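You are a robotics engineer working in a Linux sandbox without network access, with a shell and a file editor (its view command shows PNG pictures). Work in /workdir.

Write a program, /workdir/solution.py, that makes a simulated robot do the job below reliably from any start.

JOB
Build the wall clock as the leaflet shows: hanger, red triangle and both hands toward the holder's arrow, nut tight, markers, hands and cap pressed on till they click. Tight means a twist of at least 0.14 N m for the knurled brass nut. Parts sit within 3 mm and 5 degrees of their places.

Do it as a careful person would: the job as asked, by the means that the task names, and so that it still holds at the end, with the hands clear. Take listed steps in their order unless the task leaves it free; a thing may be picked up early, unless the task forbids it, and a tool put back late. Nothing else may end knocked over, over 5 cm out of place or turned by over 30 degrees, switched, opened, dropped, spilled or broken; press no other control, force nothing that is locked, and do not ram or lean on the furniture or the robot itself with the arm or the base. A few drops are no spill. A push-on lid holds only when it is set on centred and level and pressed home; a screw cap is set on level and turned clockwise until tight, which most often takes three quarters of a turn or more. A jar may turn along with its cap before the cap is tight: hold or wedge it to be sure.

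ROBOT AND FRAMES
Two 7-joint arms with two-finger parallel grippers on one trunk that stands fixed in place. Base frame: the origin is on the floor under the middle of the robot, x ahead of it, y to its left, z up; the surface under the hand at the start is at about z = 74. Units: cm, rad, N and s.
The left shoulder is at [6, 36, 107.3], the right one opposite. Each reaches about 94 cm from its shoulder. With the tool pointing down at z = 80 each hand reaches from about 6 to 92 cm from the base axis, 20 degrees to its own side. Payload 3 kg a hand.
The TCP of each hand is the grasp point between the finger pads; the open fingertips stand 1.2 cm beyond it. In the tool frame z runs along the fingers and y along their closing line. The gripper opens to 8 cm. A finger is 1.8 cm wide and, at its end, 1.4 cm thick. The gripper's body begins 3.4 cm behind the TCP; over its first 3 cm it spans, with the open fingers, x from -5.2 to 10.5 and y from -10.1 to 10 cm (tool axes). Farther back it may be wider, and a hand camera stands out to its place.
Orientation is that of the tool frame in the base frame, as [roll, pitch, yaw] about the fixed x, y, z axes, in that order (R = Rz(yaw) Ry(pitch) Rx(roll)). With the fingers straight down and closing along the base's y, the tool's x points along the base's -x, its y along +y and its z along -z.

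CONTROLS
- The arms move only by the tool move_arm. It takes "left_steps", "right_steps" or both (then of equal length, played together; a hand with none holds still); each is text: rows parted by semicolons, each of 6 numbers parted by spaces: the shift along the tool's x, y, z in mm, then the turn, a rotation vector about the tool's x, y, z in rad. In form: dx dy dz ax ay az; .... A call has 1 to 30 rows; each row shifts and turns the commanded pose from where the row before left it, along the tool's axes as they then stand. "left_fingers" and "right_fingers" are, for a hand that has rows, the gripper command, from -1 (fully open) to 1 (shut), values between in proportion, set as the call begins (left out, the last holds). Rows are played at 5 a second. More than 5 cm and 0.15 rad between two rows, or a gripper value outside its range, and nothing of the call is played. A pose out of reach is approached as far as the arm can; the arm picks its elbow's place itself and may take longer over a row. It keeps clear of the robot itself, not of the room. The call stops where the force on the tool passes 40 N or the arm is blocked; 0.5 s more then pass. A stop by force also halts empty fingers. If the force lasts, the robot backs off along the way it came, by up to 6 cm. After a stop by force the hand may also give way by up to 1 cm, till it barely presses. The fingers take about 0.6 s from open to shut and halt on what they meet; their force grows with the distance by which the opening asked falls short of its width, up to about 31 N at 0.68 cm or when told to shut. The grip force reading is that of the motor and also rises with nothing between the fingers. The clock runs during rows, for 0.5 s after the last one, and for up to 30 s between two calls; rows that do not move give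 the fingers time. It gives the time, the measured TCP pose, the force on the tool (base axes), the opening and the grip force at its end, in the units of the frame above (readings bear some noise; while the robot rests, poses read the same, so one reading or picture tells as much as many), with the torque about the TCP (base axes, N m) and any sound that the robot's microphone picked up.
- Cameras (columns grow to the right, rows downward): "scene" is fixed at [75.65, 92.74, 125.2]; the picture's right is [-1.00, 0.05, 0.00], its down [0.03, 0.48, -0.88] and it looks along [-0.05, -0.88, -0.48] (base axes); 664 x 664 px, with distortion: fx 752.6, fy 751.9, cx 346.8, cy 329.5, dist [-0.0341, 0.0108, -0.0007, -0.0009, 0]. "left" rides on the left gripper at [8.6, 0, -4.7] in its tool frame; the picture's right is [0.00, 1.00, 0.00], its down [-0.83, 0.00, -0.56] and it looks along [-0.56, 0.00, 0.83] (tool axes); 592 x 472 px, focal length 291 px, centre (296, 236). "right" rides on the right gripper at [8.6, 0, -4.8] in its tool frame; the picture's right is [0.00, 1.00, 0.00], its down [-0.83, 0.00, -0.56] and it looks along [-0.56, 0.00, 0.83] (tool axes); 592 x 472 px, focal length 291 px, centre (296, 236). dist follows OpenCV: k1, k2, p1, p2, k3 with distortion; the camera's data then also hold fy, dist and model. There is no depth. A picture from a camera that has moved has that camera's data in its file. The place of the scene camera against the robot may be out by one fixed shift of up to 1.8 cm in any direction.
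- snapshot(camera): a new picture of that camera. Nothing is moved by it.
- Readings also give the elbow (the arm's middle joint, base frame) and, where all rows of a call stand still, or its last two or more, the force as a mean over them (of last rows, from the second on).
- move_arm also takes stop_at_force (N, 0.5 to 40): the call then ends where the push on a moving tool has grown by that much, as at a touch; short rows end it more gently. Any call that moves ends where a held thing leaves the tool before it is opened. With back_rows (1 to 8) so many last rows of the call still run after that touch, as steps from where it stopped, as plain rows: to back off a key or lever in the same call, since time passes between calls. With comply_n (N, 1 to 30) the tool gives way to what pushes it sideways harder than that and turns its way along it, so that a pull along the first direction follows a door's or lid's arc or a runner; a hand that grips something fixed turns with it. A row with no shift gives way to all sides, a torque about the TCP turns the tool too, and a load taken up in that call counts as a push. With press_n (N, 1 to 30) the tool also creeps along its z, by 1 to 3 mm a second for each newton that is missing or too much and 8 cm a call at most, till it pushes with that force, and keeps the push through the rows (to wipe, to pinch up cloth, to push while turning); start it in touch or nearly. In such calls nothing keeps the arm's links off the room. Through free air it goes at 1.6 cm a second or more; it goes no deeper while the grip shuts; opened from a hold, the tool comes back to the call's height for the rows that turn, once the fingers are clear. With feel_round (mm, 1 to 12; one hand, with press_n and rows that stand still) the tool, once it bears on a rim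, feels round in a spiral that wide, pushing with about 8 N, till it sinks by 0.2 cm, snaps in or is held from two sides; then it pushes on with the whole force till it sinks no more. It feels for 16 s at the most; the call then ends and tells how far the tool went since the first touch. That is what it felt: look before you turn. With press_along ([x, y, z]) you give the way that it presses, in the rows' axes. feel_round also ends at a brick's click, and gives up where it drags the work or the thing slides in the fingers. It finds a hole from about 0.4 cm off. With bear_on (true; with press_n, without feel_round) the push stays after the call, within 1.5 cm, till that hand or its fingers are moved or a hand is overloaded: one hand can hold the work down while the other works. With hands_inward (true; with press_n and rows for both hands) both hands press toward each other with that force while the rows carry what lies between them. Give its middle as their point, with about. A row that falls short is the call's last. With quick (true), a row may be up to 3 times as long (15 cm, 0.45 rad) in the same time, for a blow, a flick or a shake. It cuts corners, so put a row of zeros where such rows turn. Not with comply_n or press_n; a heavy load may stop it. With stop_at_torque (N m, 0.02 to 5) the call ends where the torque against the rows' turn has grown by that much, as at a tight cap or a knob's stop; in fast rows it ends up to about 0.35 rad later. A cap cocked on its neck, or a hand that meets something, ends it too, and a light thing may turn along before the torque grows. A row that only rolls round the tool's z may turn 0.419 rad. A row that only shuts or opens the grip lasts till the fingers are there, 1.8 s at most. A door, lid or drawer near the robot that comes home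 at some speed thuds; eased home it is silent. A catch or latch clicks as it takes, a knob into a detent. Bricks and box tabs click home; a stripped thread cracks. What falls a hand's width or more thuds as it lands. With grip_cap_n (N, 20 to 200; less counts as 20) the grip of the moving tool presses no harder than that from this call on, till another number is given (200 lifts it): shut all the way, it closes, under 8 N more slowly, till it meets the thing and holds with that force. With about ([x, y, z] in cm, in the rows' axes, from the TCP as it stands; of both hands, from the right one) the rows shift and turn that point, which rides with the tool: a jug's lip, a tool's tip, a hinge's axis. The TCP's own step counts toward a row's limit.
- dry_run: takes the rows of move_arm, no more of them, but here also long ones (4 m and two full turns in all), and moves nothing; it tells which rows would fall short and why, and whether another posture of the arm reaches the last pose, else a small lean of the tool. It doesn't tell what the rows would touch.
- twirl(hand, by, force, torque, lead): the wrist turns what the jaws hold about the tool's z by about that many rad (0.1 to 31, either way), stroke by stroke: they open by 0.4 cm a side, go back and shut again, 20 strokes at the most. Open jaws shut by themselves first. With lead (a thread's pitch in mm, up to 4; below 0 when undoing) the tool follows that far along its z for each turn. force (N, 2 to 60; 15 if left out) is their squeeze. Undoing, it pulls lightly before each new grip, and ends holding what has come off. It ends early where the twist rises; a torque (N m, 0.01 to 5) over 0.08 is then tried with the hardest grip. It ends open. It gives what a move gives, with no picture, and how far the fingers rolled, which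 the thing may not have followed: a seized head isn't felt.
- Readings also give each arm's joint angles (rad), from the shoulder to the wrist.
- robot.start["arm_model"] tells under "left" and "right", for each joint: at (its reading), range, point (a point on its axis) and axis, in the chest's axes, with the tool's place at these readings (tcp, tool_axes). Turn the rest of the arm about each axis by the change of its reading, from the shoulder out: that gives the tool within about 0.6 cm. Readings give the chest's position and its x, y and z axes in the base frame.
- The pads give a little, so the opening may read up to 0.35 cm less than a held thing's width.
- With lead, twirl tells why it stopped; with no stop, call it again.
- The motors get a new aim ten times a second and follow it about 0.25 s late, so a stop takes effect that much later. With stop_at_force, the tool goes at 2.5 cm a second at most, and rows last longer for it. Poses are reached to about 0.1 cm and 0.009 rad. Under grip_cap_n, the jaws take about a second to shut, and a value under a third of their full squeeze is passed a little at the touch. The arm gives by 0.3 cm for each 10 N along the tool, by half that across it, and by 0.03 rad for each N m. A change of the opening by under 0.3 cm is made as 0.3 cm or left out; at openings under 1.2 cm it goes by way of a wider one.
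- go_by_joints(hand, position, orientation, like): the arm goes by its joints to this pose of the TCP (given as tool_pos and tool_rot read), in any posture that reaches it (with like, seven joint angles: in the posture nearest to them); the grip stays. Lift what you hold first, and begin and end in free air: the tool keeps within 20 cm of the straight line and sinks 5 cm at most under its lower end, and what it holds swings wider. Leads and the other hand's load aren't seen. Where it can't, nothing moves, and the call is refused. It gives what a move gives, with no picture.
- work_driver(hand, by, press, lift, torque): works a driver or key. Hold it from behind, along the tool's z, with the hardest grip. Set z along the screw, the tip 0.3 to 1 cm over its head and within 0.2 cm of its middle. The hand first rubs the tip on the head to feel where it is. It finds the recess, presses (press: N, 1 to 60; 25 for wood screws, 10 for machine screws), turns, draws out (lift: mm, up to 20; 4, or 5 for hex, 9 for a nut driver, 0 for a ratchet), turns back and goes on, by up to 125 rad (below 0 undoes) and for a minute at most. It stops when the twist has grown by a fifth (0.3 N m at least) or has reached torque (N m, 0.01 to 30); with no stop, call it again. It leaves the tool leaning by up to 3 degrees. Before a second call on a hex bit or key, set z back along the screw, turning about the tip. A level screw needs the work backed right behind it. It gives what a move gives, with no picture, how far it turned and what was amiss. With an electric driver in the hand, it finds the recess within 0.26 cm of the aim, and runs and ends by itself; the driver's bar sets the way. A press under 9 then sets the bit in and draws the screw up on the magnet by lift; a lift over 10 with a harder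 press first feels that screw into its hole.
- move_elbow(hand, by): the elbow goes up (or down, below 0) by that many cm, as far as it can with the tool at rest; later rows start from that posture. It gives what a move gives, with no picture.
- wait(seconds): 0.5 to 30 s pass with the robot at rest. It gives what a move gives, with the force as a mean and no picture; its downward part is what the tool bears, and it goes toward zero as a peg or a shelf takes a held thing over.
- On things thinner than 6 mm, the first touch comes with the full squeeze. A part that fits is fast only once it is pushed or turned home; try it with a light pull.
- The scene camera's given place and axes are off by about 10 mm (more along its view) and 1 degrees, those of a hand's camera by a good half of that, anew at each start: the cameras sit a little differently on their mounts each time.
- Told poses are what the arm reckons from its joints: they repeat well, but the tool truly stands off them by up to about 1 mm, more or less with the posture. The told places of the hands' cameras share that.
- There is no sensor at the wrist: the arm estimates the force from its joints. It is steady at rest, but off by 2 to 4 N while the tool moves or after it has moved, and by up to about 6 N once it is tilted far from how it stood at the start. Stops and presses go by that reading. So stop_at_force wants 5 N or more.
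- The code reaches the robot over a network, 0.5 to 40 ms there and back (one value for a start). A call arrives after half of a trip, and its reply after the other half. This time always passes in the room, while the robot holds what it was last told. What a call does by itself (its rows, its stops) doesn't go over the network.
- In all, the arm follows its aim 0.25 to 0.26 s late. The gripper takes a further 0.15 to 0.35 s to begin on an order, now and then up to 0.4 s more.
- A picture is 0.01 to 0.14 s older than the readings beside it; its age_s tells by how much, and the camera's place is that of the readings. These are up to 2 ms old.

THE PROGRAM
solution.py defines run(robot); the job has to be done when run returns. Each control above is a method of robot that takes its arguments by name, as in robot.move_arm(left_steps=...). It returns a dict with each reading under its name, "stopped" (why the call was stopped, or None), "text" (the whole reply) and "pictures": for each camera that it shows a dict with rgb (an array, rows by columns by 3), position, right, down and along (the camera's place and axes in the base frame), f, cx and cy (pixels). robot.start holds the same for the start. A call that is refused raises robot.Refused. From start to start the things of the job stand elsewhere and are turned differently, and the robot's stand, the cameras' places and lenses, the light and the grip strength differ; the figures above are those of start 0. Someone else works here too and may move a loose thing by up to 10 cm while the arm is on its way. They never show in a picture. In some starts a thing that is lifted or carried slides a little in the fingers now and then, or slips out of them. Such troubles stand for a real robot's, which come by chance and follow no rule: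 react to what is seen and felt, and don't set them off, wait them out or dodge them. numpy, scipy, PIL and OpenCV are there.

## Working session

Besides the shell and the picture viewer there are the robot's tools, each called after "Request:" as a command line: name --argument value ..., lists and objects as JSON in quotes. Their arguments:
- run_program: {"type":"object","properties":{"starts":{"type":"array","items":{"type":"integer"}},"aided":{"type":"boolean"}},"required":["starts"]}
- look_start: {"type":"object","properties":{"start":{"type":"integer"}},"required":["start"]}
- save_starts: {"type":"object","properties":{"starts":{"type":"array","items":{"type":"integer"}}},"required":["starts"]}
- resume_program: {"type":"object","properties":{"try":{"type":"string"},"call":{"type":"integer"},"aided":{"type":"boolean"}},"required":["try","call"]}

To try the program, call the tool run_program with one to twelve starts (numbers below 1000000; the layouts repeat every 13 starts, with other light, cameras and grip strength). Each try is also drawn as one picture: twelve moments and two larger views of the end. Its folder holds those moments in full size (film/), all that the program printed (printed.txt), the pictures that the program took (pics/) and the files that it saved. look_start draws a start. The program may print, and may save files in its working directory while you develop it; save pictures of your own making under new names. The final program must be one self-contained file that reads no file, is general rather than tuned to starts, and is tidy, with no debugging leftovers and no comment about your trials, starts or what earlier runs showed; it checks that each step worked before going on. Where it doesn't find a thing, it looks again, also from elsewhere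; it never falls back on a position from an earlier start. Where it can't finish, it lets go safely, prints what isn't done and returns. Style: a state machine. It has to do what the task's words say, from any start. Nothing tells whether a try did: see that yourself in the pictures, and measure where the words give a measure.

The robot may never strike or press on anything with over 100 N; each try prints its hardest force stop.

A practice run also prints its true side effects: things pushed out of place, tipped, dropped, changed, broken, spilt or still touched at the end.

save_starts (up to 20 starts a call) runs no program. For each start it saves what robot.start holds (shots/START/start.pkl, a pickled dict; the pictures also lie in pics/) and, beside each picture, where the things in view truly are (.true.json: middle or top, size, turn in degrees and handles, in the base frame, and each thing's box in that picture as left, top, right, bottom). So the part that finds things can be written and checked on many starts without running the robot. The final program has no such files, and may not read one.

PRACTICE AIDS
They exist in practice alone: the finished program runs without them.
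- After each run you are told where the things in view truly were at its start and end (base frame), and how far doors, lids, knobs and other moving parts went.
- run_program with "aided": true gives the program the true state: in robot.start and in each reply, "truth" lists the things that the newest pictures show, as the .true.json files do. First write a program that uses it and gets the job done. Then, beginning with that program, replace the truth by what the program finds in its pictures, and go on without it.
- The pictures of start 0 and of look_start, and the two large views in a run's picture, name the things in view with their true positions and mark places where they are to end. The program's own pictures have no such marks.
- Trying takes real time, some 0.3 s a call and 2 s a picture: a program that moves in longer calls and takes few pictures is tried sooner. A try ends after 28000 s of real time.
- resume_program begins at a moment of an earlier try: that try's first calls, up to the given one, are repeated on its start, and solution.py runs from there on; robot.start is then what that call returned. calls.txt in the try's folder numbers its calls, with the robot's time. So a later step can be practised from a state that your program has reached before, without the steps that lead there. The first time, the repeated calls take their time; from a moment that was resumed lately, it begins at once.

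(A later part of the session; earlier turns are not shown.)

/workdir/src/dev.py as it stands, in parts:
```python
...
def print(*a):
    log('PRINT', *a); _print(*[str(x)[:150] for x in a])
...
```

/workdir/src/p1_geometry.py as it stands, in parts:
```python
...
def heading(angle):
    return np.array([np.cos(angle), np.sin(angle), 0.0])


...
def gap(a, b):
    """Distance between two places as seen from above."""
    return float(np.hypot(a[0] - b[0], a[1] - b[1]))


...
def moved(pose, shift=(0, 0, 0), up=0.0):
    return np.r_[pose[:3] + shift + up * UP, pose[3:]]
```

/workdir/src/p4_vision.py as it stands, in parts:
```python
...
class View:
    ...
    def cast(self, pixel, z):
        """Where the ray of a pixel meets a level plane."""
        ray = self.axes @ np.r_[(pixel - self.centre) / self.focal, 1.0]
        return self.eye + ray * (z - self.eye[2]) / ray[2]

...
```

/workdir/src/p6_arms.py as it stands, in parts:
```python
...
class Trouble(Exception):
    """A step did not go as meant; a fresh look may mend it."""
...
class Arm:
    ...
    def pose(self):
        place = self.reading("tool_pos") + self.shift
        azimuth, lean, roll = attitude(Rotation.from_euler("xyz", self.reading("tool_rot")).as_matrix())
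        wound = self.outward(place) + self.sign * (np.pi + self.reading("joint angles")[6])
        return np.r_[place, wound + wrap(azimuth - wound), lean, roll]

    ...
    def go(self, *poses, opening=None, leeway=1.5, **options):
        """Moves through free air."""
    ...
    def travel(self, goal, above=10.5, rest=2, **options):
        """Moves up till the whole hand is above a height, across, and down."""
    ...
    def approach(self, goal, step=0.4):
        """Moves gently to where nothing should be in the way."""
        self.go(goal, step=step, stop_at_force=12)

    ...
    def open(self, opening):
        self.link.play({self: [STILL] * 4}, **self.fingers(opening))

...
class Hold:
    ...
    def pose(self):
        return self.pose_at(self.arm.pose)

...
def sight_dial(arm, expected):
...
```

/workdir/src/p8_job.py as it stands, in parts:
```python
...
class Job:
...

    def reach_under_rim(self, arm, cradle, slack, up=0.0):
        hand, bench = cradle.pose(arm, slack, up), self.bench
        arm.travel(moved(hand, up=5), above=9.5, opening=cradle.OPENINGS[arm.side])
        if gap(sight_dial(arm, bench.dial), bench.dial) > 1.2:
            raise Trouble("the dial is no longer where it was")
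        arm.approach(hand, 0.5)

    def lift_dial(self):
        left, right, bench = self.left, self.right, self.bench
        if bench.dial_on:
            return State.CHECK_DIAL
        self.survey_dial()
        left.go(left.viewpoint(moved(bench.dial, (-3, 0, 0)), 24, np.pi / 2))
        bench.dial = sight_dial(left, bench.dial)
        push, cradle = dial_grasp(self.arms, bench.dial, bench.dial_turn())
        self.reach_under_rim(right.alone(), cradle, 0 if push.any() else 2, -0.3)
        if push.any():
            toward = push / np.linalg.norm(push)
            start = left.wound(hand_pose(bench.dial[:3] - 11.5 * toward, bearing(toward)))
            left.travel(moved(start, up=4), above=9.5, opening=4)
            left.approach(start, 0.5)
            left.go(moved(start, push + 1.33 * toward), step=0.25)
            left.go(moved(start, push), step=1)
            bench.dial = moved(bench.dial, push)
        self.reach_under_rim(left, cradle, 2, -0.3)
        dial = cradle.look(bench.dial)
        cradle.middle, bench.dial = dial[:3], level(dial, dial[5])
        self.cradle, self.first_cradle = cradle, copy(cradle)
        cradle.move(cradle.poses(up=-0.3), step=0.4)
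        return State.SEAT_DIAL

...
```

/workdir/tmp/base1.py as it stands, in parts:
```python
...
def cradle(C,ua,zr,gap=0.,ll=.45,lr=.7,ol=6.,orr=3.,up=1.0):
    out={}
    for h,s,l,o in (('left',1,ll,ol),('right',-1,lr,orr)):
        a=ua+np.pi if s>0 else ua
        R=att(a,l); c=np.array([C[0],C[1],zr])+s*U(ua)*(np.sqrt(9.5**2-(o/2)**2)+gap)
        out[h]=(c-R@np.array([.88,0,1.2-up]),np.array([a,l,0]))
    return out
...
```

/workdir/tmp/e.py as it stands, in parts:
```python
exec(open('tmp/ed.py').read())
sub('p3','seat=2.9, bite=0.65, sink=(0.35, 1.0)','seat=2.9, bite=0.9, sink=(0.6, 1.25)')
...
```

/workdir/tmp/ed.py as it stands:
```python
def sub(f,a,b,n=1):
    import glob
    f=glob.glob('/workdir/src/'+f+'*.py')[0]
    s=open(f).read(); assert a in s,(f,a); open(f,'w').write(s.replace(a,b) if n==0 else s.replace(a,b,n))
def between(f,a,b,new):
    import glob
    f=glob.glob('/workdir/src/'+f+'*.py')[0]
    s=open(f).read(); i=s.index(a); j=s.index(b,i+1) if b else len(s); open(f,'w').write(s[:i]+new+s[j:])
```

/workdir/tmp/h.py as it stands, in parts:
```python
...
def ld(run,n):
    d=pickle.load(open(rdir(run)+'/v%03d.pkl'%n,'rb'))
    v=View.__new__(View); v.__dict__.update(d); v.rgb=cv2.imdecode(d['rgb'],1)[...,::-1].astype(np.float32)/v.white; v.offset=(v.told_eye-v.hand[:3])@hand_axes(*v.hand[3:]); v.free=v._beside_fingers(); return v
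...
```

View /workdir/tmp/a.png

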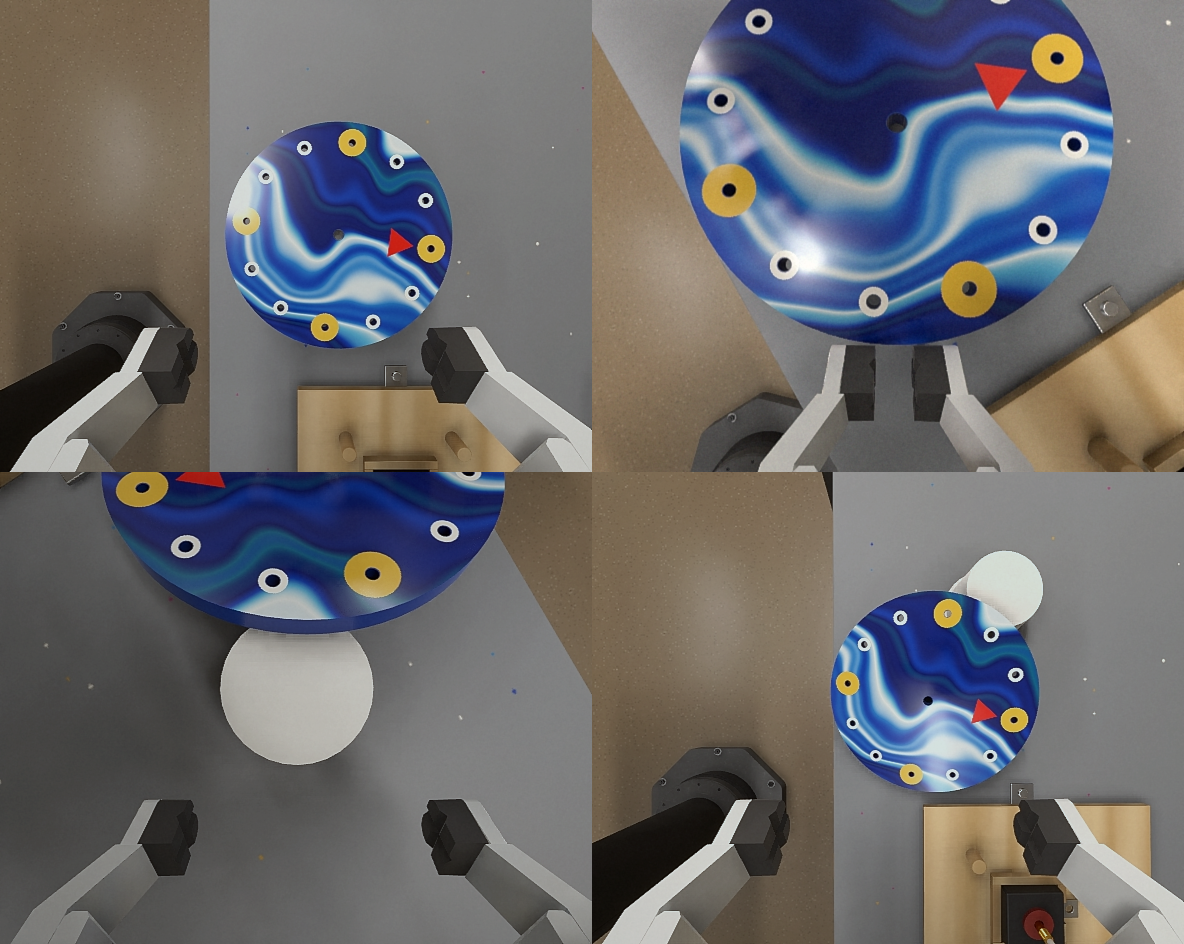

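```bash
cd /workdir && python - <<'E'
exec(open('tmp/h.py').read())
for n in (38,39,40,41,42,45):
    v=ld('67.47',n)
    t=v.truth
    t=t.values() if isinstance(t,dict) else t
    print(n,[(x['name'],x.get('middle') or x.get('top'),x.get('size')) for x in t if 'dial' in x['name'] or 'stand' in x['name'] or 'cup' in x['name']], [x['name'] for x in t])
E
sed -n 112,122p runs/067_start47/calls.txt | cut -c1-400; cat runs/067_start47/printed.txt | tail -5 | cut -c1-600
```

```text
38 [('blue resin dial', None, [19.0, 19.0, 1.0])] ['clock movement', 'red rubber spacer', 'blue resin dial', 'steel washer', 'knurled brass nut', 'large gold marker', 'large gold marker', 'large gold marker', 'large gold marker', 'small white marker', 'small white marker', 'small white marker', 'small white marker', 'small white marker', 'small white marker', 'small white marker']
39 [('blue resin dial', None, [19.0, 19.0, 1.0])] ['clock movement', 'red rubber spacer', 'blue resin dial', 'steel washer', 'knurled brass nut', 'large gold marker', 'large gold marker', 'large gold marker', 'large gold marker', 'small white marker', 'small white marker', 'small white marker', 'small white marker', 'small white marker', 'small white marker', 'small white marker']
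40 [('blue resin dial', None, [19.0, 19.0, 1.0])] ['clock movement', 'red rubber spacer', 'blue resin dial', 'steel washer', 'knurled brass nut', 'large gold marker', 'large gold marker', 'large gold marker', 'large gold marker', 'small white marker', 'small white marker', 'small white marker', 'small white marker', 'small white marker', 'small white marker', 'small white marker']
41 [('blue resin dial', None, [19.0, 19.0, 1.0])] ['clock movement', 'red rubber spacer', 'blue resin dial', 'steel washer', 'knurled brass nut', 'large gold marker', 'large gold marker', 'large gold marker', 'large gold marker', 'small white marker', 'small white marker', 'small white marker', 'small white marker', 'small white marker', 'small white marker', 'small white marker']
42 [('blue resin dial', None, [19.0, 19.0, 1.0])] ['clock movement', 'red rubber spacer', 'blue resin dial', 'steel washer', 'knurled brass nut', 'large gold marker', 'large gold marker', 'large gold marker', 'large gold marker', 'small white marker', 'small white marker', 'small white marker', 'small white marker', 'small white marker', 'small white marker', 'small white marker']
45 [('blue resin dial', None, [19.0, 19.0, 1.0])] ['clock movement', 'red rubber spacer', 'blue resin dial', 'steel washer', 'knurled brass nut', 'large gold marker', 'large gold marker', 'large gold marker', 'large gold marker', 'small white marker', 'small white marker', 'small white marker', 'small white marker', 'small white marker', 'small white marker', 'small white marker']
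112 215.2 s move_arm
113 215.2 s snapshot
114 218.3 s move_arm
115 224.2 s move_arm
116 226.5 s move_arm
117 228.8 s move_arm
118 229.9 s move_arm
119 232.3 s move_arm
120 232.3 s snapshot
121 234.3 s move_arm
122 236.2 s move_arm
dial: the dial does not lie level where it should
dial: the dial does not lie level where it should
dial: the dial does not lie level where it should
dial: the dial does not lie level where it should
not done: dial, washer, nut, running the nut down, aligning the dial, tightening the nut, gold marker, gold marker, gold marker, gold marker, pressing
```

View /workdir/runs/067_start47/film.png

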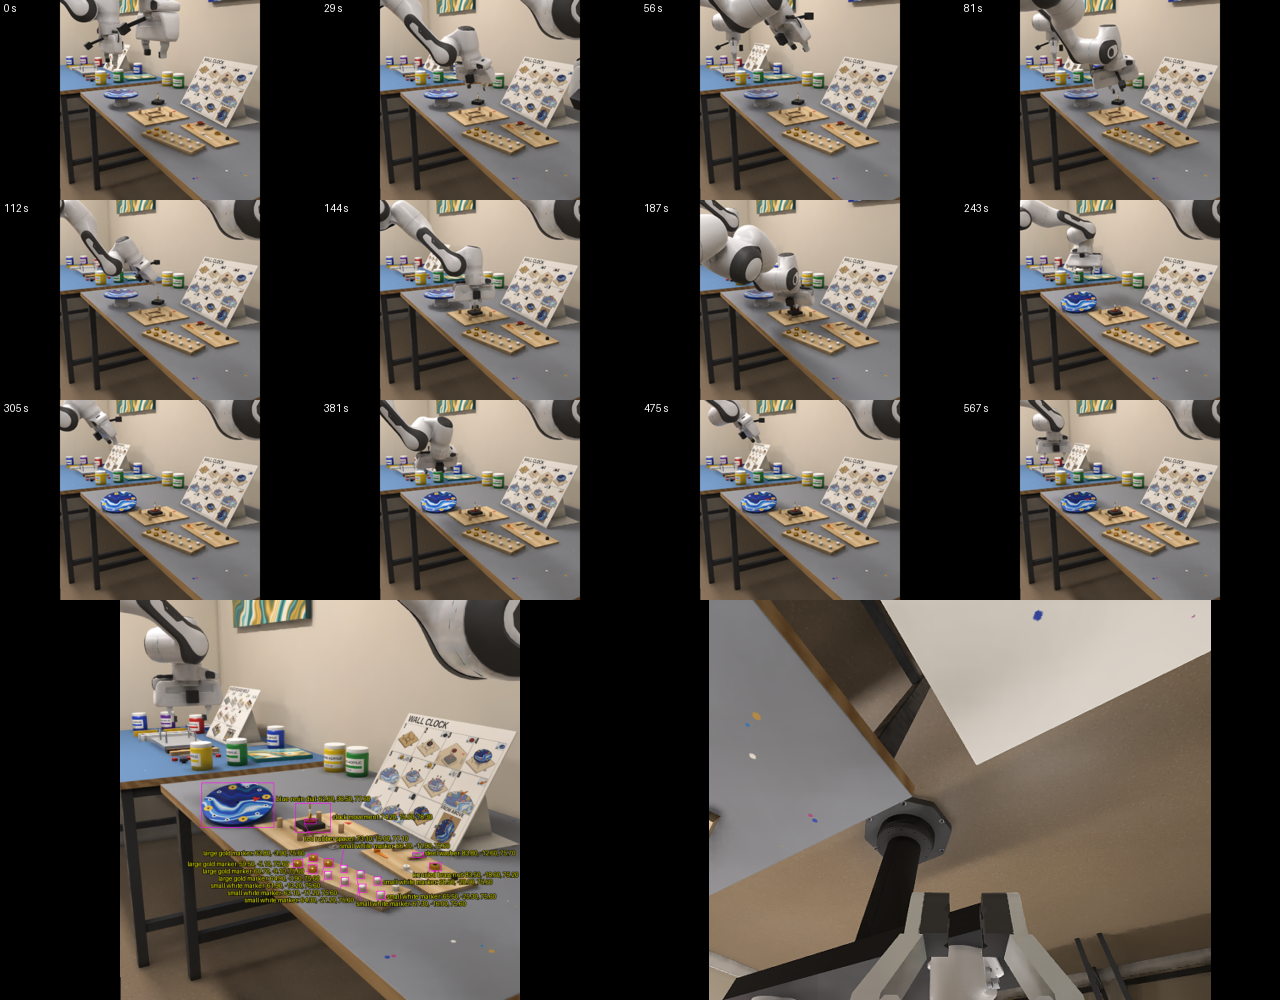

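```bash
cd /workdir && sed -n '/^class View/,/^def /p' src/p4*.py | head -120; for d in runs/*_start8 runs/*_start21 runs/*_start34 runs/*_start47; do echo $d; grep -m2 "dial \[" $d/log.txt | cut -c1-200; done; grep -l "resin dial" shots/*/*.true.json shots/*/*/*.true.json 2>/dev/null | head -3
```

```text
class View:
    """A hand camera's picture, with the camera's place corrected by its mount error."""

    def __init__(self, picture, shift, hand, opening, white, mount):
        self.rgb, self.white = np.asarray(picture["rgb"], np.float32) / white, white
        self.hand, self.opening = hand, opening
        self.focal = picture["f"]
        self.centre = np.array([picture["cx"], picture["cy"]]) - 0.5
        self.told_eye = picture["position"] + shift
        u, _, vt = np.linalg.svd(np.array([picture["right"], picture["down"], picture["along"]]).T)
        self.told_axes = u @ vt
        self.offset = (self.told_eye - hand[:3]) @ hand_axes(*hand[3:])
        self.set_mount(mount)
        self.free = self._beside_fingers()

    def set_mount(self, mount):
        self.eye = self.told_eye + self.told_axes @ mount[:3]
        self.axes = self.told_axes @ rotation(*mount[3:6])

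    def _beside_fingers(self):
        free = np.zeros(self.rgb.shape[:2], np.uint8)
        free[3:(432 if self.opening > 3.5 else -3), 3:-3] = 1
        pad = [(x, y, z) for x in (-1.0, 1.0) for y in (0.03, 1.5) for z in (-0.7, 1.25)]
        link = [(x, y, z) for x in (-1.2, 1.3) for y, z in ((0.2, -0.5), (1.5, -0.3), (1.5, -3.4), (4.0, -3.4))]
        return self._blanked(free, [self.from_tool((np.array(body) + [0, self.opening / 2, 0]) * [1, side, 1])
                                    for side in (1, -1) for body in (pad, link)])

    def _blanked(self, free, bodies):
        for corners in bodies:
            cv2.fillConvexPoly(free, cv2.convexHull(np.round(self.project(corners)).astype(np.int32)), 0)
        return free

    def without(self, bodies):
        """The same view, blind to some convex bodies that are given by their corners."""
        view = copy(self)
        view.free = self._blanked(self.free.copy(), bodies)
        return view

    def from_tool(self, points):
        """Base frame places of tool frame points, as the told camera place has them."""
        return (np.asarray(points) - self.offset) @ CAMERA_AXES @ self.told_axes.T + self.told_eye

    def project(self, points):
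        seen = (points - self.eye) @ self.axes
        return seen[..., :2] / np.maximum(seen[..., 2:], 0.1) * self.focal + self.centre

    def cast(self, pixel, z):
        """Where the ray of a pixel meets a level plane."""
        ray = self.axes @ np.r_[(pixel - self.centre) / self.focal, 1.0]
        return self.eye + ray * (z - self.eye[2]) / ray[2]

    def middle(self, z):
        """The middle of what a view straight down shows beyond the fingers, at a height."""
        return self.cast(self.centre - [0, 50], z)

    def scale(self, place):
        """Pixels per cm at a place."""
        return self.focal / max((place[:3] - self.eye) @ self.axes[:, 2], 1.0)

    def sample(self, pixels, image=None):
        pixels = np.asarray(pixels, np.float32)
        return cv2.remap(self.rgb if image is None else image, pixels, None, cv2.INTER_LINEAR)

    def sees(self, pixels):
        return self.sample(pixels[None], self.free)[0] > 0 if len(pixels) else np.zeros(0, bool)

    def share(self, points, colour):
        """How much the points that are in view are of a colour."""
        pixels = self.project(np.asarray(points))
        pixels = pixels[self.sees(pixels)]
        return float(likeness(self.sample(pixels[None]), colour).mean()) if len(pixels) else 0.0

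    def across(self, points, tangents):
        """Pixels of edge points, and the picture's directions across the edges."""
        pixels = self.project(points)
        along = self.project(points + 0.01 * tangents) - pixels
        normals = np.c_[-along[:, 1], along[:, 0]]
        return pixels, normals / np.maximum(np.linalg.norm(normals, axis=1, keepdims=True), 1e-9)

    def edges(self, pixels, normals, reach, tint=None):
        """The strongest edge within reach of each pixel, and whether there is one."""
        steps = np.arange(-reach - 2, reach + 2.01, 0.5)
        along = np.c_[normals[:, 1], -normals[:, 0]][:, None]
        line = pixels[:, None] + steps[None, :, None] * normals[:, None]
        profile = sum(self.sample(line + k * along) for k in (-0.8, 0, 0.8)) / 3
        slope = 2 * gaussian_filter1d(profile, 1.5, axis=1, order=1)
        strength = np.linalg.norm(slope, axis=2) if tint is None else -slope @ np.array(tint)
        best = np.argmax(strength[:, 4:-4], 1) + 4
        before, peak, after = (strength[np.arange(len(best)), best + k] for k in (-1, 0, 1))
        bend = np.minimum(before - 2 * peak + after, -1e-9)
        found = (peak >= before) & (peak >= after) & (peak > 0.025)
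        offset = steps[best] + 0.25 * np.clip((before - after) / bend, -1, 1)
        return pixels + offset[:, None] * normals, found


def visible_outline(view, shape, pose):
runs/003_start8
runs/004_start8
runs/019_start21
     L0 blue resin dial [66.0, 41.6, 80.5] [19.0, 19.0, 1.0] -99.0
     R0 blue resin dial [66.0, 41.6, 80.5] [19.0, 19.0, 1.0] -99.0
runs/027_start21
   FIT find_dial [22] [65.94 41.54 80.98 -0.1   0.27 -8.66] d [-0.01 -0.04  0.02 -0.1   0.27  0.34] 0.96 T dial [66.0, 41.6, 80.5] -99.0 0
   FIT find_dial [37] [65.96 41.51 81.02 -0.11  0.24 -8.7 ] d [ 0.04 -0.07  0.06 -0.11  0.24  0.3 ] 0.96 T dial [66.0, 41.6, 80.5] -99.0 0
runs/031_start21
   FIT find_dial [22] [65.93 41.53  7.02 -0.1   0.33 -8.67] d [-0.   -0.06  0.02 -0.1   0.33  0.33] 0.95 T dial [66.0, 41.6, 80.5] -99.0 0
   FIT find_dial [38] [65.93 41.53  7.02 -0.09  0.32 -8.68] d [-0.03 -0.04  0.02 -0.09  0.32  0.32] 0.95 T dial [66.0, 41.6, 80.5] -99.0 0
runs/057_start34
   FIT find_dial [23] [65.95 41.65  7.14  0.05  0.18 -8.61] d [-0.05 -0.09  0.14  0.05  0.18  0.39] 0.92 T dial [66.0, 41.6, 80.5] -99.0 0
   FIT find_dial [29] [65.96 41.62  7.11  0.07  0.19 -8.6 ] d [ 0.02 -0.07  0.11  0.07  0.19 -1.1 ] 0.92 T dial [66.0, 41.6, 80.5] -99.0 0
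runs/059_start34
   MOVED blue resin dial [73.1, 15.0, 77.8] -93.0 0
   FIT sight [164] [73.08 15.    4.4  -0.05  0.1  -2.76] d [ 0.01  0.    0.1  -0.05  0.1   0.04] 0.80 T dial [73.1, 15.0, 77.8] -93.0 0
runs/067_start47
   FIT find_dial [23] [65.93 41.7   7.05  0.01  0.23 -8.48] d [-0.01 -0.06  0.05  0.01  0.23  2.02] 0.91 T dial [66.0, 41.6, 80.5] -99.0 0
   FIT find_dial [38] [65.93 41.73  7.04  0.05  0.18 -8.51] d [ 0.    0.01  0.04  0.05  0.18 -1.01] 0.90 T dial [66.0, 41.6, 80.5] -99.0 0
shots/0/pics/000_left.true.json
shots/0/pics/000_right.true.json
shots/0/pics/000_scene.true.jsongrep: runs/003_start8/log.txt: No such file or directory
grep: runs/004_start8/log.txt: No such file or directory
```

```bash
cd /workdir && python - <<'E'
exec(open('tmp/h.py').read())
v=ld('67.47',41)
for p in [(296,764-472),(221,688-472),(373,688-472),(297,688-472)]:
    print(p, v.cast(np.array(p,float),6.0))
v=ld('67.47',45)
for p in [(1005-592,588-472),(1043-592,588-472),(967-592,588-472)]:
    print(p, v.cast(np.array(p,float),6.0))
E
grep -n -A12 "STATE lift_dial" runs/057_start34/log.txt | head -50 | cut -c1-170; grep -n -A22 "STATE lift_dial" runs/057_start34/log.txt | tail -12 | cut -c1-170
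```

```text
(296, 292) [70.696 48.815  6.   ]
(221, 216) [71.709 44.269  6.   ]
(373, 216) [66.098 47.753  6.   ]
(297, 216) [68.904 46.011  6.   ]
(413, 116) [68.964 46.138  6.   ]
(451, 116) [72.253 46.137  6.   ]
(375, 116) [65.676 46.14   6.   ]
294:STATE lift_dial dial call 171 t 307.8
295-   #172 l 13 [59.49 34.09 35.1 ] F [-0.6  0.7  2.7] tz -0.11 op 8.0 0.1 left=-1.0
296-   LOOK v058 left [59.49 34.09 35.18 -0.17 34.21 -0.32]
297-   FIT find_dial [58] [65.95 41.62  7.11  0.06  0.18 -8.6 ] d [ 0.07 -0.06  0.11  0.06  0.18  0.4 ] 0.93 T dial [66.0, 41.6, 80.5] -99.0 0
298-   #174 l 14 [62.93 37.17 22.37] F [ 0.2  0.8 -1. ] tz -0.01 op 8.0 0.1 Q [-1.8 -0.8  1.8  2.1  0.2  0.9 -1.6]
299-   LOOK v059 left [62.93 37.17 22.45 90.41 34.61 -0.21]
300-   FIT sight_dial [59] [66.01 41.58  7.17  0.01  0.02 -8.67] d [-0.03  0.04  0.06 -0.05 -0.16 -0.07] 0.96 T dial [66.0, 41.6, 80.5] -99.0 0
301-   #176 go_by_joints (None, 'left', array([-0.6,  0.3,  0.1,  1.9, -0. ,  0.9, -2.1]))
302-   #177 l 5 [58.98 66.04 23.98] F [0.7 0.7 0.5] tz -0.04 op 8.0 0.1
303-   #178 r 29 [59.21 32.51  9.83] F [-1.4 -0.5 -0.4] tz -0.1 op 1.3 0.0 right=0.68
304-   LOOK v060 right [59.06 32.65  9.88 53.11 46.98 -0.32]
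305-   FIT sight_dial [60] [65.9  41.61  7.05  0.05 -0.09 -8.74] d [ 0.06  0.03 -0.12  0.04 -0.1  -0.08] 0.99 T dial [66.0, 41.6, 80.5] -99.0 0
306-   #180 r 12 [59.32 32.45  4.71] F [-1.1 -1.5 -0.3] tz 0.02 op 1.3 0.0 stop_at_force=12
305-   FIT sight_dial [60] [65.9  41.61  7.05  0.05 -0.09 -8.74] d [ 0.06  0.03 -0.12  0.04 -0.1  -0.08] 0.99 T dial [66.0, 41.6, 80.5] -99.0 0
306-   #180 r 12 [59.32 32.45  4.71] F [-1.1 -1.5 -0.3] tz 0.02 op 1.3 0.0 stop_at_force=12
307-      err [ 0.   -0.01 -0.05 -0.    0.11  0.32]
308-   #181 l 26 [72.59 50.13  9.83] F [ 0.6  1.5 -0.2] tz 0.04 op 8.0 0.1 left=-1.0
309-   LOOK v061 left [ 72.59  50.13   9.91 232.63  31.4    0.32]
310-   FIT sight_dial [61] [65.93 41.63  7.09 -0.05  0.03 -8.63] d [-0.01 -0.   -0.08 -0.05  0.02  0.04] 0.96 T dial [66.0, 41.6, 80.5] -99.0 0
311-   #183 l 12 [72.46 50.1   4.69] F [ 0.2  1.2 -1.1] tz -0.11 op 8.0 0.0 stop_at_force=12
312-      err [-0.03 -0.   -0.05 -0.02  0.29 -0.03]
313-   LOOK v062 left [ 72.46  50.1    4.77 232.69  31.8   -0.03]
314-   FIT sight_dial [62] [65.93 41.62  7.09 -0.16  0.12 -8.63] d [ 0.02 -0.   -0.08 -0.17  0.1   0.03] 0.97 T dial [66.0, 41.6, 80.5] -99.0 0
315-   LOOK v063 right [59.18 32.59  4.77 52.71 47.1   0.32]
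316-   FIT sight_dial [63] [65.87 41.6   7.08  0.2  -0.22 -8.7 ] d [ 0.03  0.06 -0.09  0.2  -0.23 -0.04] 0.95 T dial [66.0, 41.6, 80.5] -99.0 0
```

```bash
cd /workdir && python - <<'E'
exec(open('tmp/ed.py').read())
between('p8','    def reach_under_rim(','    def lift_dial(','''    def reach_under_rim(self, arm, cradle, slack, up=0.0):
        """Lowers a hand beside the dial; its fingertips would tip the dial if they came down on it."""
        dial = self.bench.dial
        arm.travel(moved(cradle.pose(arm, slack, up), up=5), above=9.5, opening=cradle.OPENINGS[arm.side])
        seen = sight_dial(arm, dial)
        if gap(seen, dial) > 1.2:
            raise Trouble("the dial is no longer where it was")
        hand = cradle.pose(arm, slack + max(0, arm.sign * (seen - dial)[:3] @ heading(cradle.line)), up)
        arm.go(moved(hand, up=5))
        arm.approach(hand, 0.5)

''')
sub('p8','cradle, 0 if push.any() else 2, -0.3)','cradle, max(0, 2.2 - np.linalg.norm(push)), -0.3)')
E
grep -n "def reach_under_rim" -A32 src/p8*.py | head -50; grep -n "STATE.*hour hand" runs/067_start55/log.txt; grep -n "STOP" runs/067_start53/log.txt | grep -v "stop_at_force" | cut -c1-260
```

```text
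487:    def reach_under_rim(self, arm, cradle, slack, up=0.0):
488-        """Lowers a hand beside the dial; its fingertips would tip the dial if they came down on it."""
489-        dial = self.bench.dial
490-        arm.travel(moved(cradle.pose(arm, slack, up), up=5), above=9.5, opening=cradle.OPENINGS[arm.side])
491-        seen = sight_dial(arm, dial)
492-        if gap(seen, dial) > 1.2:
493-            raise Trouble("the dial is no longer where it was")
494-        hand = cradle.pose(arm, slack + max(0, arm.sign * (seen - dial)[:3] @ heading(cradle.line)), up)
495-        arm.go(moved(hand, up=5))
496-        arm.approach(hand, 0.5)
497-
498-    def lift_dial(self):
499-        left, right, bench = self.left, self.right, self.bench
500-        if bench.dial_on:
501-            return State.CHECK_DIAL
502-        self.survey_dial()
503-        left.go(left.viewpoint(moved(bench.dial, (-3, 0, 0)), 24, np.pi / 2))
504-        bench.dial = sight_dial(left, bench.dial)
505-        push, cradle = dial_grasp(self.arms, bench.dial, bench.dial_turn())
506-        self.reach_under_rim(right.alone(), cradle, max(0, 2.2 - np.linalg.norm(push)), -0.3)
507-        if push.any():
508-            toward = push / np.linalg.norm(push)
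509-            start = left.wound(hand_pose(bench.dial[:3] - 11.5 * toward, bearing(toward)))
510-            left.travel(moved(start, up=4), above=9.5, opening=4)
511-            left.approach(start, 0.5)
512-            left.go(moved(start, push + 1.33 * toward), step=0.25)
513-            left.go(moved(start, push), step=1)
514-            bench.dial = moved(bench.dial, push)
515-        self.reach_under_rim(left, cradle, 2, -0.3)
516-        dial = cradle.look(bench.dial)
517-        cradle.middle, bench.dial = dial[:3], level(dial, dial[5])
518-        self.cradle, self.first_cradle = cradle, copy(cradle)
519-        cradle.move(cradle.poses(up=-0.3), step=0.4)
1179:STATE find_part hour hand call 682 t 1109.8
1182:STATE pick_part hour hand call 683 t 1109.8
1193:STATE carry_part hour hand call 690 t 1120.8
1210:STATE fit_part hour hand call 696 t 1128.4
1232:STATE check_part hour hand call 707 t 1143.3
142:   #92 r 8 [85.75 -9.33  2.43] F [0.2 0.1 0.3] tz -0.02 op 2.2 27.3 grip_cap_n=200 right=0.4 STOP stopped in row 5 (right hand): the held thing left the tool; the commanded pose is now the measured one
144:   #94 r 8 [85.75 -9.33  2.43] F [0.1 0.1 0.3] tz -0.02 op 2.18 26.9 grip_cap_n=200 right=0.4 STOP stopped in row 6 (right hand): the held thing left the tool; the commanded pose is now the measured one
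687:   #423 l 3 [65.36 15.14  6.6 ] F [-0.5  0.6 -1. ] tz 0.11 op 0.0 0.0 STOP stopped in row 3 (left hand): the force on the tool passed its limit at 40 N (the readings are from after the stop); the commanded HEARD snap
```

```bash
cd /workdir && sed -n 672,696p runs/067_start53/log.txt | cut -c1-220; echo; sed -n 134,150p runs/067_start53/log.txt | cut -c1-200; echo; sed -n 1179,1240p runs/067_start55/log.txt | cut -c1-190
```

```text
   #410 l 3 [73.28 22.67  7.37] F [ 0.3  0.1 -1.4] tz 0.13 op 0.0 27.8
   #411 l 8 [72.84  7.13  7.77] F [-0.7  0.3 -0.6] tz 0.08 op 0.0 27.9
   #412 l 17 [72.96  7.12  6.73] F [-1.1  0.8  0.3] tz 0.11 op 0.0 28.0 stop_at_force=8 STOP stopped in row 15 (left hand): the force on the tool changed by as much as was asked; the commanded pose now lies on the row's 
      err [ 0.12 -0.01  0.86  0.    0.    0.  ]
   #413 l 3 [72.93  7.11  6.72] F [-1.3  1.1  5.9] tz 0.08 op 0.0 27.9
   #414 l 3 [72.95  7.09  6.71] F [-1.8  1.5  9.4] tz 0.08 op 0.0 27.5
   #415 l 3 [72.97  7.07  6.7 ] F [-2.5  2.  11.3] tz 0.06 op 0.0 28.1
   #416 l 3 [72.98  7.09  6.6 ] F [-4.   2.9 12.8] tz 0.11 op 0.0 28.3 HEARD snap
   #417 l 3 [72.94  7.09  7.32] F [ 0.3  0.5 -1. ] tz 0.04 op 0.0 28.0
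   #418 l 7 [65.26 15.14  7.81] F [-1.   1.  -0.7] tz 0.16 op 0.0 28.1
   #419 l 17 [65.25 15.16  6.74] F [-0.7  1.4 -0.3] tz 0.12 op 0.0 28.2 stop_at_force=8 STOP stopped in row 13 (left hand): the force on the tool changed by as much as was asked; the commanded pose now lies on the row's 
      err [-0.01  0.02  0.83  0.   -0.11  0.  ]
   #420 l 3 [65.26 15.15  6.72] F [-3.2  2.5  7.4] tz 0.12 op 0.0 28.2
   #421 l 3 [65.29 15.14  6.71] F [-5.5  1.9 11.4] tz 0.13 op 0.0 28.0
   #422 l 3 [65.29 15.13  6.71] F [-6.3  3.6 14. ] tz 0.12 op 0.0 28.0
   #423 l 3 [65.36 15.14  6.6 ] F [-0.5  0.6 -1. ] tz 0.11 op 0.0 0.0 STOP stopped in row 3 (left hand): the force on the tool passed its limit at 40 N (the readings are from after the stop); the commanded HEARD snap
   #424 l 3 [65.31 15.09  8.1 ] F [-0.7  0.8  0.1] tz -0.08 op 0.0 0.1
STATE find_part white marker call 424 t 722.8
   #425 dry_run every row is in reach
   GRASP left [ 65.43 -16.54   3.09 -40.52  20.05  -0.  ] lean after 0.35 w 1.3 2.6 [0. 0. 2.] cpu 1.7
STATE pick_part white marker call 425 t 722.8
   #426 l 12 [ 65.41 -16.47   8.14] F [ 0.4  0.7 -2.7] tz 0.12 op 2.6 0.0 left=0.35
   LOOK v094 left [ 65.41 -16.47   8.17 -40.51  20.     0.21]
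   FIT pick_part [94] [ 65.34 -16.48   1.45   0.     0.   -85.52] d [-0.09  0.07  0.01  0.    0.    0.  ] 0.80 T marker [65.3, -16.4, 75.6] -85.0 0
   #428 l 5 [ 65.35 -16.54   5.07] F [ 0.1  0.8 -0.6] tz 0.17 op 2.6 0.1

   #87 r 21 [85.85 -9.3   7.31] F [0.3 0.8 0.9] tz -0.03 op 4.07 0.0 right=-0.02
   LOOK v033 right [85.9  -9.4   7.32 22.98 20.   -0.32]
   FIT pick_part [33] [ 85.87  -9.4    1.63   0.     0.   262.72] d [-0.08 -0.   -0.    0.    0.    0.  ] 0.97 T spacer [85.9, -9.3, 75.8] -97.0 0
   #89 r 4 [85.85 -9.35  4.48] F [ 0.7  0.1 -1.3] tz -0.18 op 4.07 0.1
   LOOK v034 right [85.9  -9.45  4.49 22.29 20.23  0.21]
   FIT pick_part [33, 34] [ 85.88  -9.41   1.61   0.     0.   262.72] d [ 0.01 -0.02 -0.02  0.    0.    0.  ] 0.95 T spacer [85.9, -9.3, 75.8] -97.0 0
   #91 r 7 [85.74 -9.3   2.42] F [ 0.6  0.8 -0.5] tz -0.03 op 4.07 0.1 stop_at_force=12
      err [-0.1   0.02 -0.01  0.08  0.11  0.21]
   #92 r 8 [85.75 -9.33  2.43] F [0.2 0.1 0.3] tz -0.02 op 2.2 27.3 grip_cap_n=200 right=0.4 STOP stopped in row 5 (right hand): the held thing left the tool; the commanded pose is now the measured on
   #93 r 4 [85.75 -9.32  2.43] F [0.2 0.  0.3] tz -0.01 op 3.7 0.0 right=0.08
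   #94 r 8 [85.75 -9.33  2.43] F [0.1 0.1 0.3] tz -0.02 op 2.18 26.9 grip_cap_n=200 right=0.4 STOP stopped in row 6 (right hand): the held thing left the tool; the commanded pose is now the measured o
   #95 r 4 [85.75 -9.33  2.43] F [0.5 0.  0.2] tz -0.02 op 3.68 0.1 right=0.08
   #96 r 8 [85.75 -9.32  2.44] F [ 0.4 -0.1  0.6] tz -0.02 op 2.48 8.0 grip_cap_n=200 right=0.41
   #97 r 4 [85.72 -9.27  4.43] F [ 0.5 -0.6 -1.3] tz -0.06 op 2.48 8.2
STATE carry_part red spacer call 97 t 176.6
   #98 dry_run every row is in reach
   #99 r 22 [72.98 15.01 10.44] F [ 0.8 -0.5  0. ] tz -0.1 op 2.48 7.9

STATE find_part hour hand call 682 t 1109.8
   #683 dry_run every row is in reach
   GRASP left [ 79.03   0.65   2.31 -33.06   8.02  -0.  ] lean after 0.14 w 1.4 2.7 [0. 0. 2.] cpu 1.5
STATE pick_part hour hand call 683 t 1109.8
   #684 l 10 [79.05  0.7   7.27] F [-1.8 -0.9 -0.6] tz 0.02 op 2.69 0.1 left=0.32
   LOOK v155 left [ 79.05   0.7    7.28 -32.83   7.79   0.32]
   FIT pick_part [155] [ 79.12   0.66   0.85   0.     0.   267.75] d [0.08 0.01 0.01 0.   0.   0.8 ] 0.92 
   #686 l 4 [79.13  0.64  4.3 ] F [-1.4 -1.1  0.6] tz 0.09 op 2.69 0.0
   LOOK v156 left [ 79.13   0.64   4.31 -33.29   8.08  -0.09]
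   FIT pick_part [155, 156] [ 79.13   0.65   0.87   0.     0.   267.73] d [ 0.01 -0.    0.02  0.    0.   -0.02] 0.92 
   #688 l 6 [79.1   0.7   2.34] F [-1.5 -1.9 -0.3] tz 0.04 op 2.69 0.1 stop_at_force=12
      err [-0.03  0.05  0.02  0.28  0.   -0.21]
   #689 l 8 [79.1   0.7   2.34] F [-1.4 -2.  -0.3] tz 0.01 op 1.25 21.4 grip_cap_n=200 left=1.0
   #690 l 4 [79.11  0.7   4.32] F [ 0.  -1.9 -1. ] tz -0.12 op 1.25 20.9
STATE carry_part hour hand call 690 t 1120.8
   #691 dry_run every row is in reach
   #692 l 19 [72.93 14.83 11.1 ] F [-0.6 -2.  -0.8] tz 0.04 op 1.25 20.8
   LOOK v157 left [72.93 14.83 11.11 58.79  8.19  0.03]
   SCAN measure [157] [72.89 14.88  9.63  0.27  0.11 -0.68] 0.54 T dial [73.0, 14.9, 77.8] -91.0 0
   MEAS [157] [72.93 14.85  9.63  0.27  0.11 -1.27] d [-0.03 -0.03  0.    0.    0.   -0.59] 0.89 T dial [73.0, 14.9, 77.8] -91.0 0
   FIT points_so [157] [72.93 14.86  9.63  0.27  0.11 -1.32] d [ 0.01  0.    0.    0.    0.   -0.05] 0.86 T dial [73.0, 14.9, 77.8] -91.0 0
   FIT sight [157] [72.96 14.92  4.34 -0.09  0.07 -1.29] d [-0.01  0.01  0.04 -0.09  0.07  0.23] 0.86 T dial [73.0, 14.9, 77.8] -91.0 0
   #694 l 4 [72.98 14.89  9.63] F [-2.4 -0.2 -1.1] tz -0.02 op 1.25 21.1
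      err [ 0.02 -0.01  0.02 -0.09  0.17 -0.03]
   LOOK v158 left [72.98 14.89  9.64 59.3   8.19 -0.03]
   SCAN measure [158] [72.98 14.91  8.16  0.23  0.06 -0.77] 0.53 T dial [73.0, 14.9, 77.8] -91.0 0
   MEAS [158] [73.   14.89  8.16  0.23  0.06 -0.68] d [ 0.02 -0.02  0.    0.    0.    0.08] 0.91 T dial [73.0, 14.9, 77.8] -91.0 0
   FIT points_so [158] [73.   14.89  8.16  0.23  0.06 -0.73] d [ 0.01  0.    0.    0.    0.   -0.05] 0.93 T dial [73.0, 14.9, 77.8] -91.0 0
   FIT sight [158] [72.95 14.92  4.34 -0.09  0.07 -1.3 ] d [-0.01  0.    0.04 -0.09  0.07 -0.01] 0.90 T dial [73.0, 14.9, 77.8] -91.0 0
   #696 l 3 [72.91 14.92  9.41] F [-2.1 -1.2 -1. ] tz 0.0 op 1.25 20.5
      err [-0.03 -0.01  0.05 -0.   -0.34 -0.09]
STATE fit_part hour hand call 696 t 1128.4
   #697 l 22 [72.92 14.91  7.  ] F [-1.9 -0.4  3.6] tz 0.12 op 1.25 21.2 stop_at_force=6
      err [ 0.01 -0.01  0.09  0.    0.11 -0.11]
   LOOK v159 left [72.92 14.91  7.01 59.3   7.79 -0.21]
   SCAN measure [159] [73.   14.84  5.53 -0.2   0.12 -0.71] 0.38 T dial [72.9, 14.9, 77.8] -91.0 0
   MEAS [159] [72.96 14.88  5.53 -0.2   0.12 -1.56] d [ 0.03 -0.02  0.    0.    0.   -0.85] 0.77 T dial [72.9, 14.9, 77.8] -91.0 0
   FIT points_so [159] [72.97 14.88  5.53 -0.2   0.12 -1.6 ] d [ 0.01  0.    0.    0.    0.   -0.04] 0.86 T dial [72.9, 14.9, 77.8] -91.0 0
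   #699 l 3 [72.96 14.9   6.98] F [-5.   0.7 10.6] tz 0.11 op 1.25 20.5
   LOOK v160 left [72.96 14.9   6.99 59.3   7.79 -0.21]
   SCAN measure [160] [73.   14.87  5.51 -0.2   0.12 -3.85] 0.39 T dial [72.9, 14.9, 77.8] -91.0 0
   MEAS [160] [72.98 14.87  5.51 -0.2   0.12 -1.91] d [-0.02  0.    0.    0.    0.   -0.35] 0.78 T dial [72.9, 14.9, 77.8] -91.0 0
   FIT points_so [160] [72.99 14.88  5.51 -0.2   0.12 -1.95] d [ 0.01  0.    0.    0.    0.   -0.04] 0.79 T dial [72.9, 14.9, 77.8] -91.0 0
   #701 l 3 [72.95 14.9   6.96] F [-3.7  0.5 11.9] tz 0.12 op 1.25 20.9
   LOOK v161 left [72.95 14.9   6.97 59.42  7.91 -0.38]
   SCAN measure [161] [72.98 14.87  5.49 -0.19 -0.09 -4.11] 0.42 T dial [72.9, 14.9, 77.8] -91.0 0
   MEAS [161] [72.96 14.86  5.49 -0.19 -0.09 -2.68] d [-0.02 -0.02  0.    0.    0.   -0.86] 0.76 T dial [72.9, 14.9, 77.8] -91.0 0
   FIT points_so [161] [72.96 14.86  5.49 -0.19 -0.09 -2.72] d [ 0.01  0.    0.    0.    0.   -0.04] 0.86 T dial [72.9, 14.9, 77.8] -91.0 0
   #703 l 3 [72.93 14.91  6.87] F [-4.1  0.7 10.5] tz 0.09 op 1.25 21.1 HEARD snap
   #704 l 3 [72.94 14.91  6.88] F [-3.9 -0.1  5.3] tz 0.1 op 1.25 21.0
   #705 l 3 [72.94 14.91  6.88] F [-2.1 -0.8  1.7] tz 0.09 op 1.25 21.6
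   #706 l 4 [72.94 14.92  6.87] F [-0.6 -1.7 -2.5] tz 0.08 op 2.34 0.1 left=0.43
   #707 l 5 [72.95 14.86 11.41] F [-1.4 -2.6 -3.3] tz -0.19 op 2.34 0.1
STATE check_part hour hand call 707 t 1143.3
   LOOK v162 left [72.95 14.86 11.42 59.42  7.79 -0.21]
   FIT sight [162] [72.87 14.91  4.36 -0.09  0.07 -1.08] d [-0.08 -0.01  0.06 -0.09  0.07  0.22] 0.87 T dial [72.9, 14.9, 77.8] -91.0 0
   SCAN find_on_seat [162] [72.94 14.97  5.46  0.    0.   -5.15] 0.63 T spacer [73.0, 15.0, 77.1] -83.0 0
   FIT find_on_seat [162] [72.97 14.95  5.51 -0.93 -0.04 -3.85] d [ 0.04 -0.03  0.05 -0.93 -0.04  1.3 ] 0.89 T nut [73.0, 14.9, 78.9] -99.0 0
   FIT points_so [162] [72.98 14.95  5.51 -0.93 -0.04 -3.84] d [ 0.   -0.    0.    0.    0.    0.01] 0.86 T nut [73.0, 14.9, 78.9] -99.0 0
STATE find_part minute hand call 708 t 1143.3
   #709 l 19 [59.08 66.07 24.09] F [-0.8 -2.8 -1.6] tz -0.01 op 2.34 0.0
   #710 go_by_joints (None, 'right', array([ 0.6,  0.8, -0.2,  1.3, -0.2,  1. , -1.8]))
```

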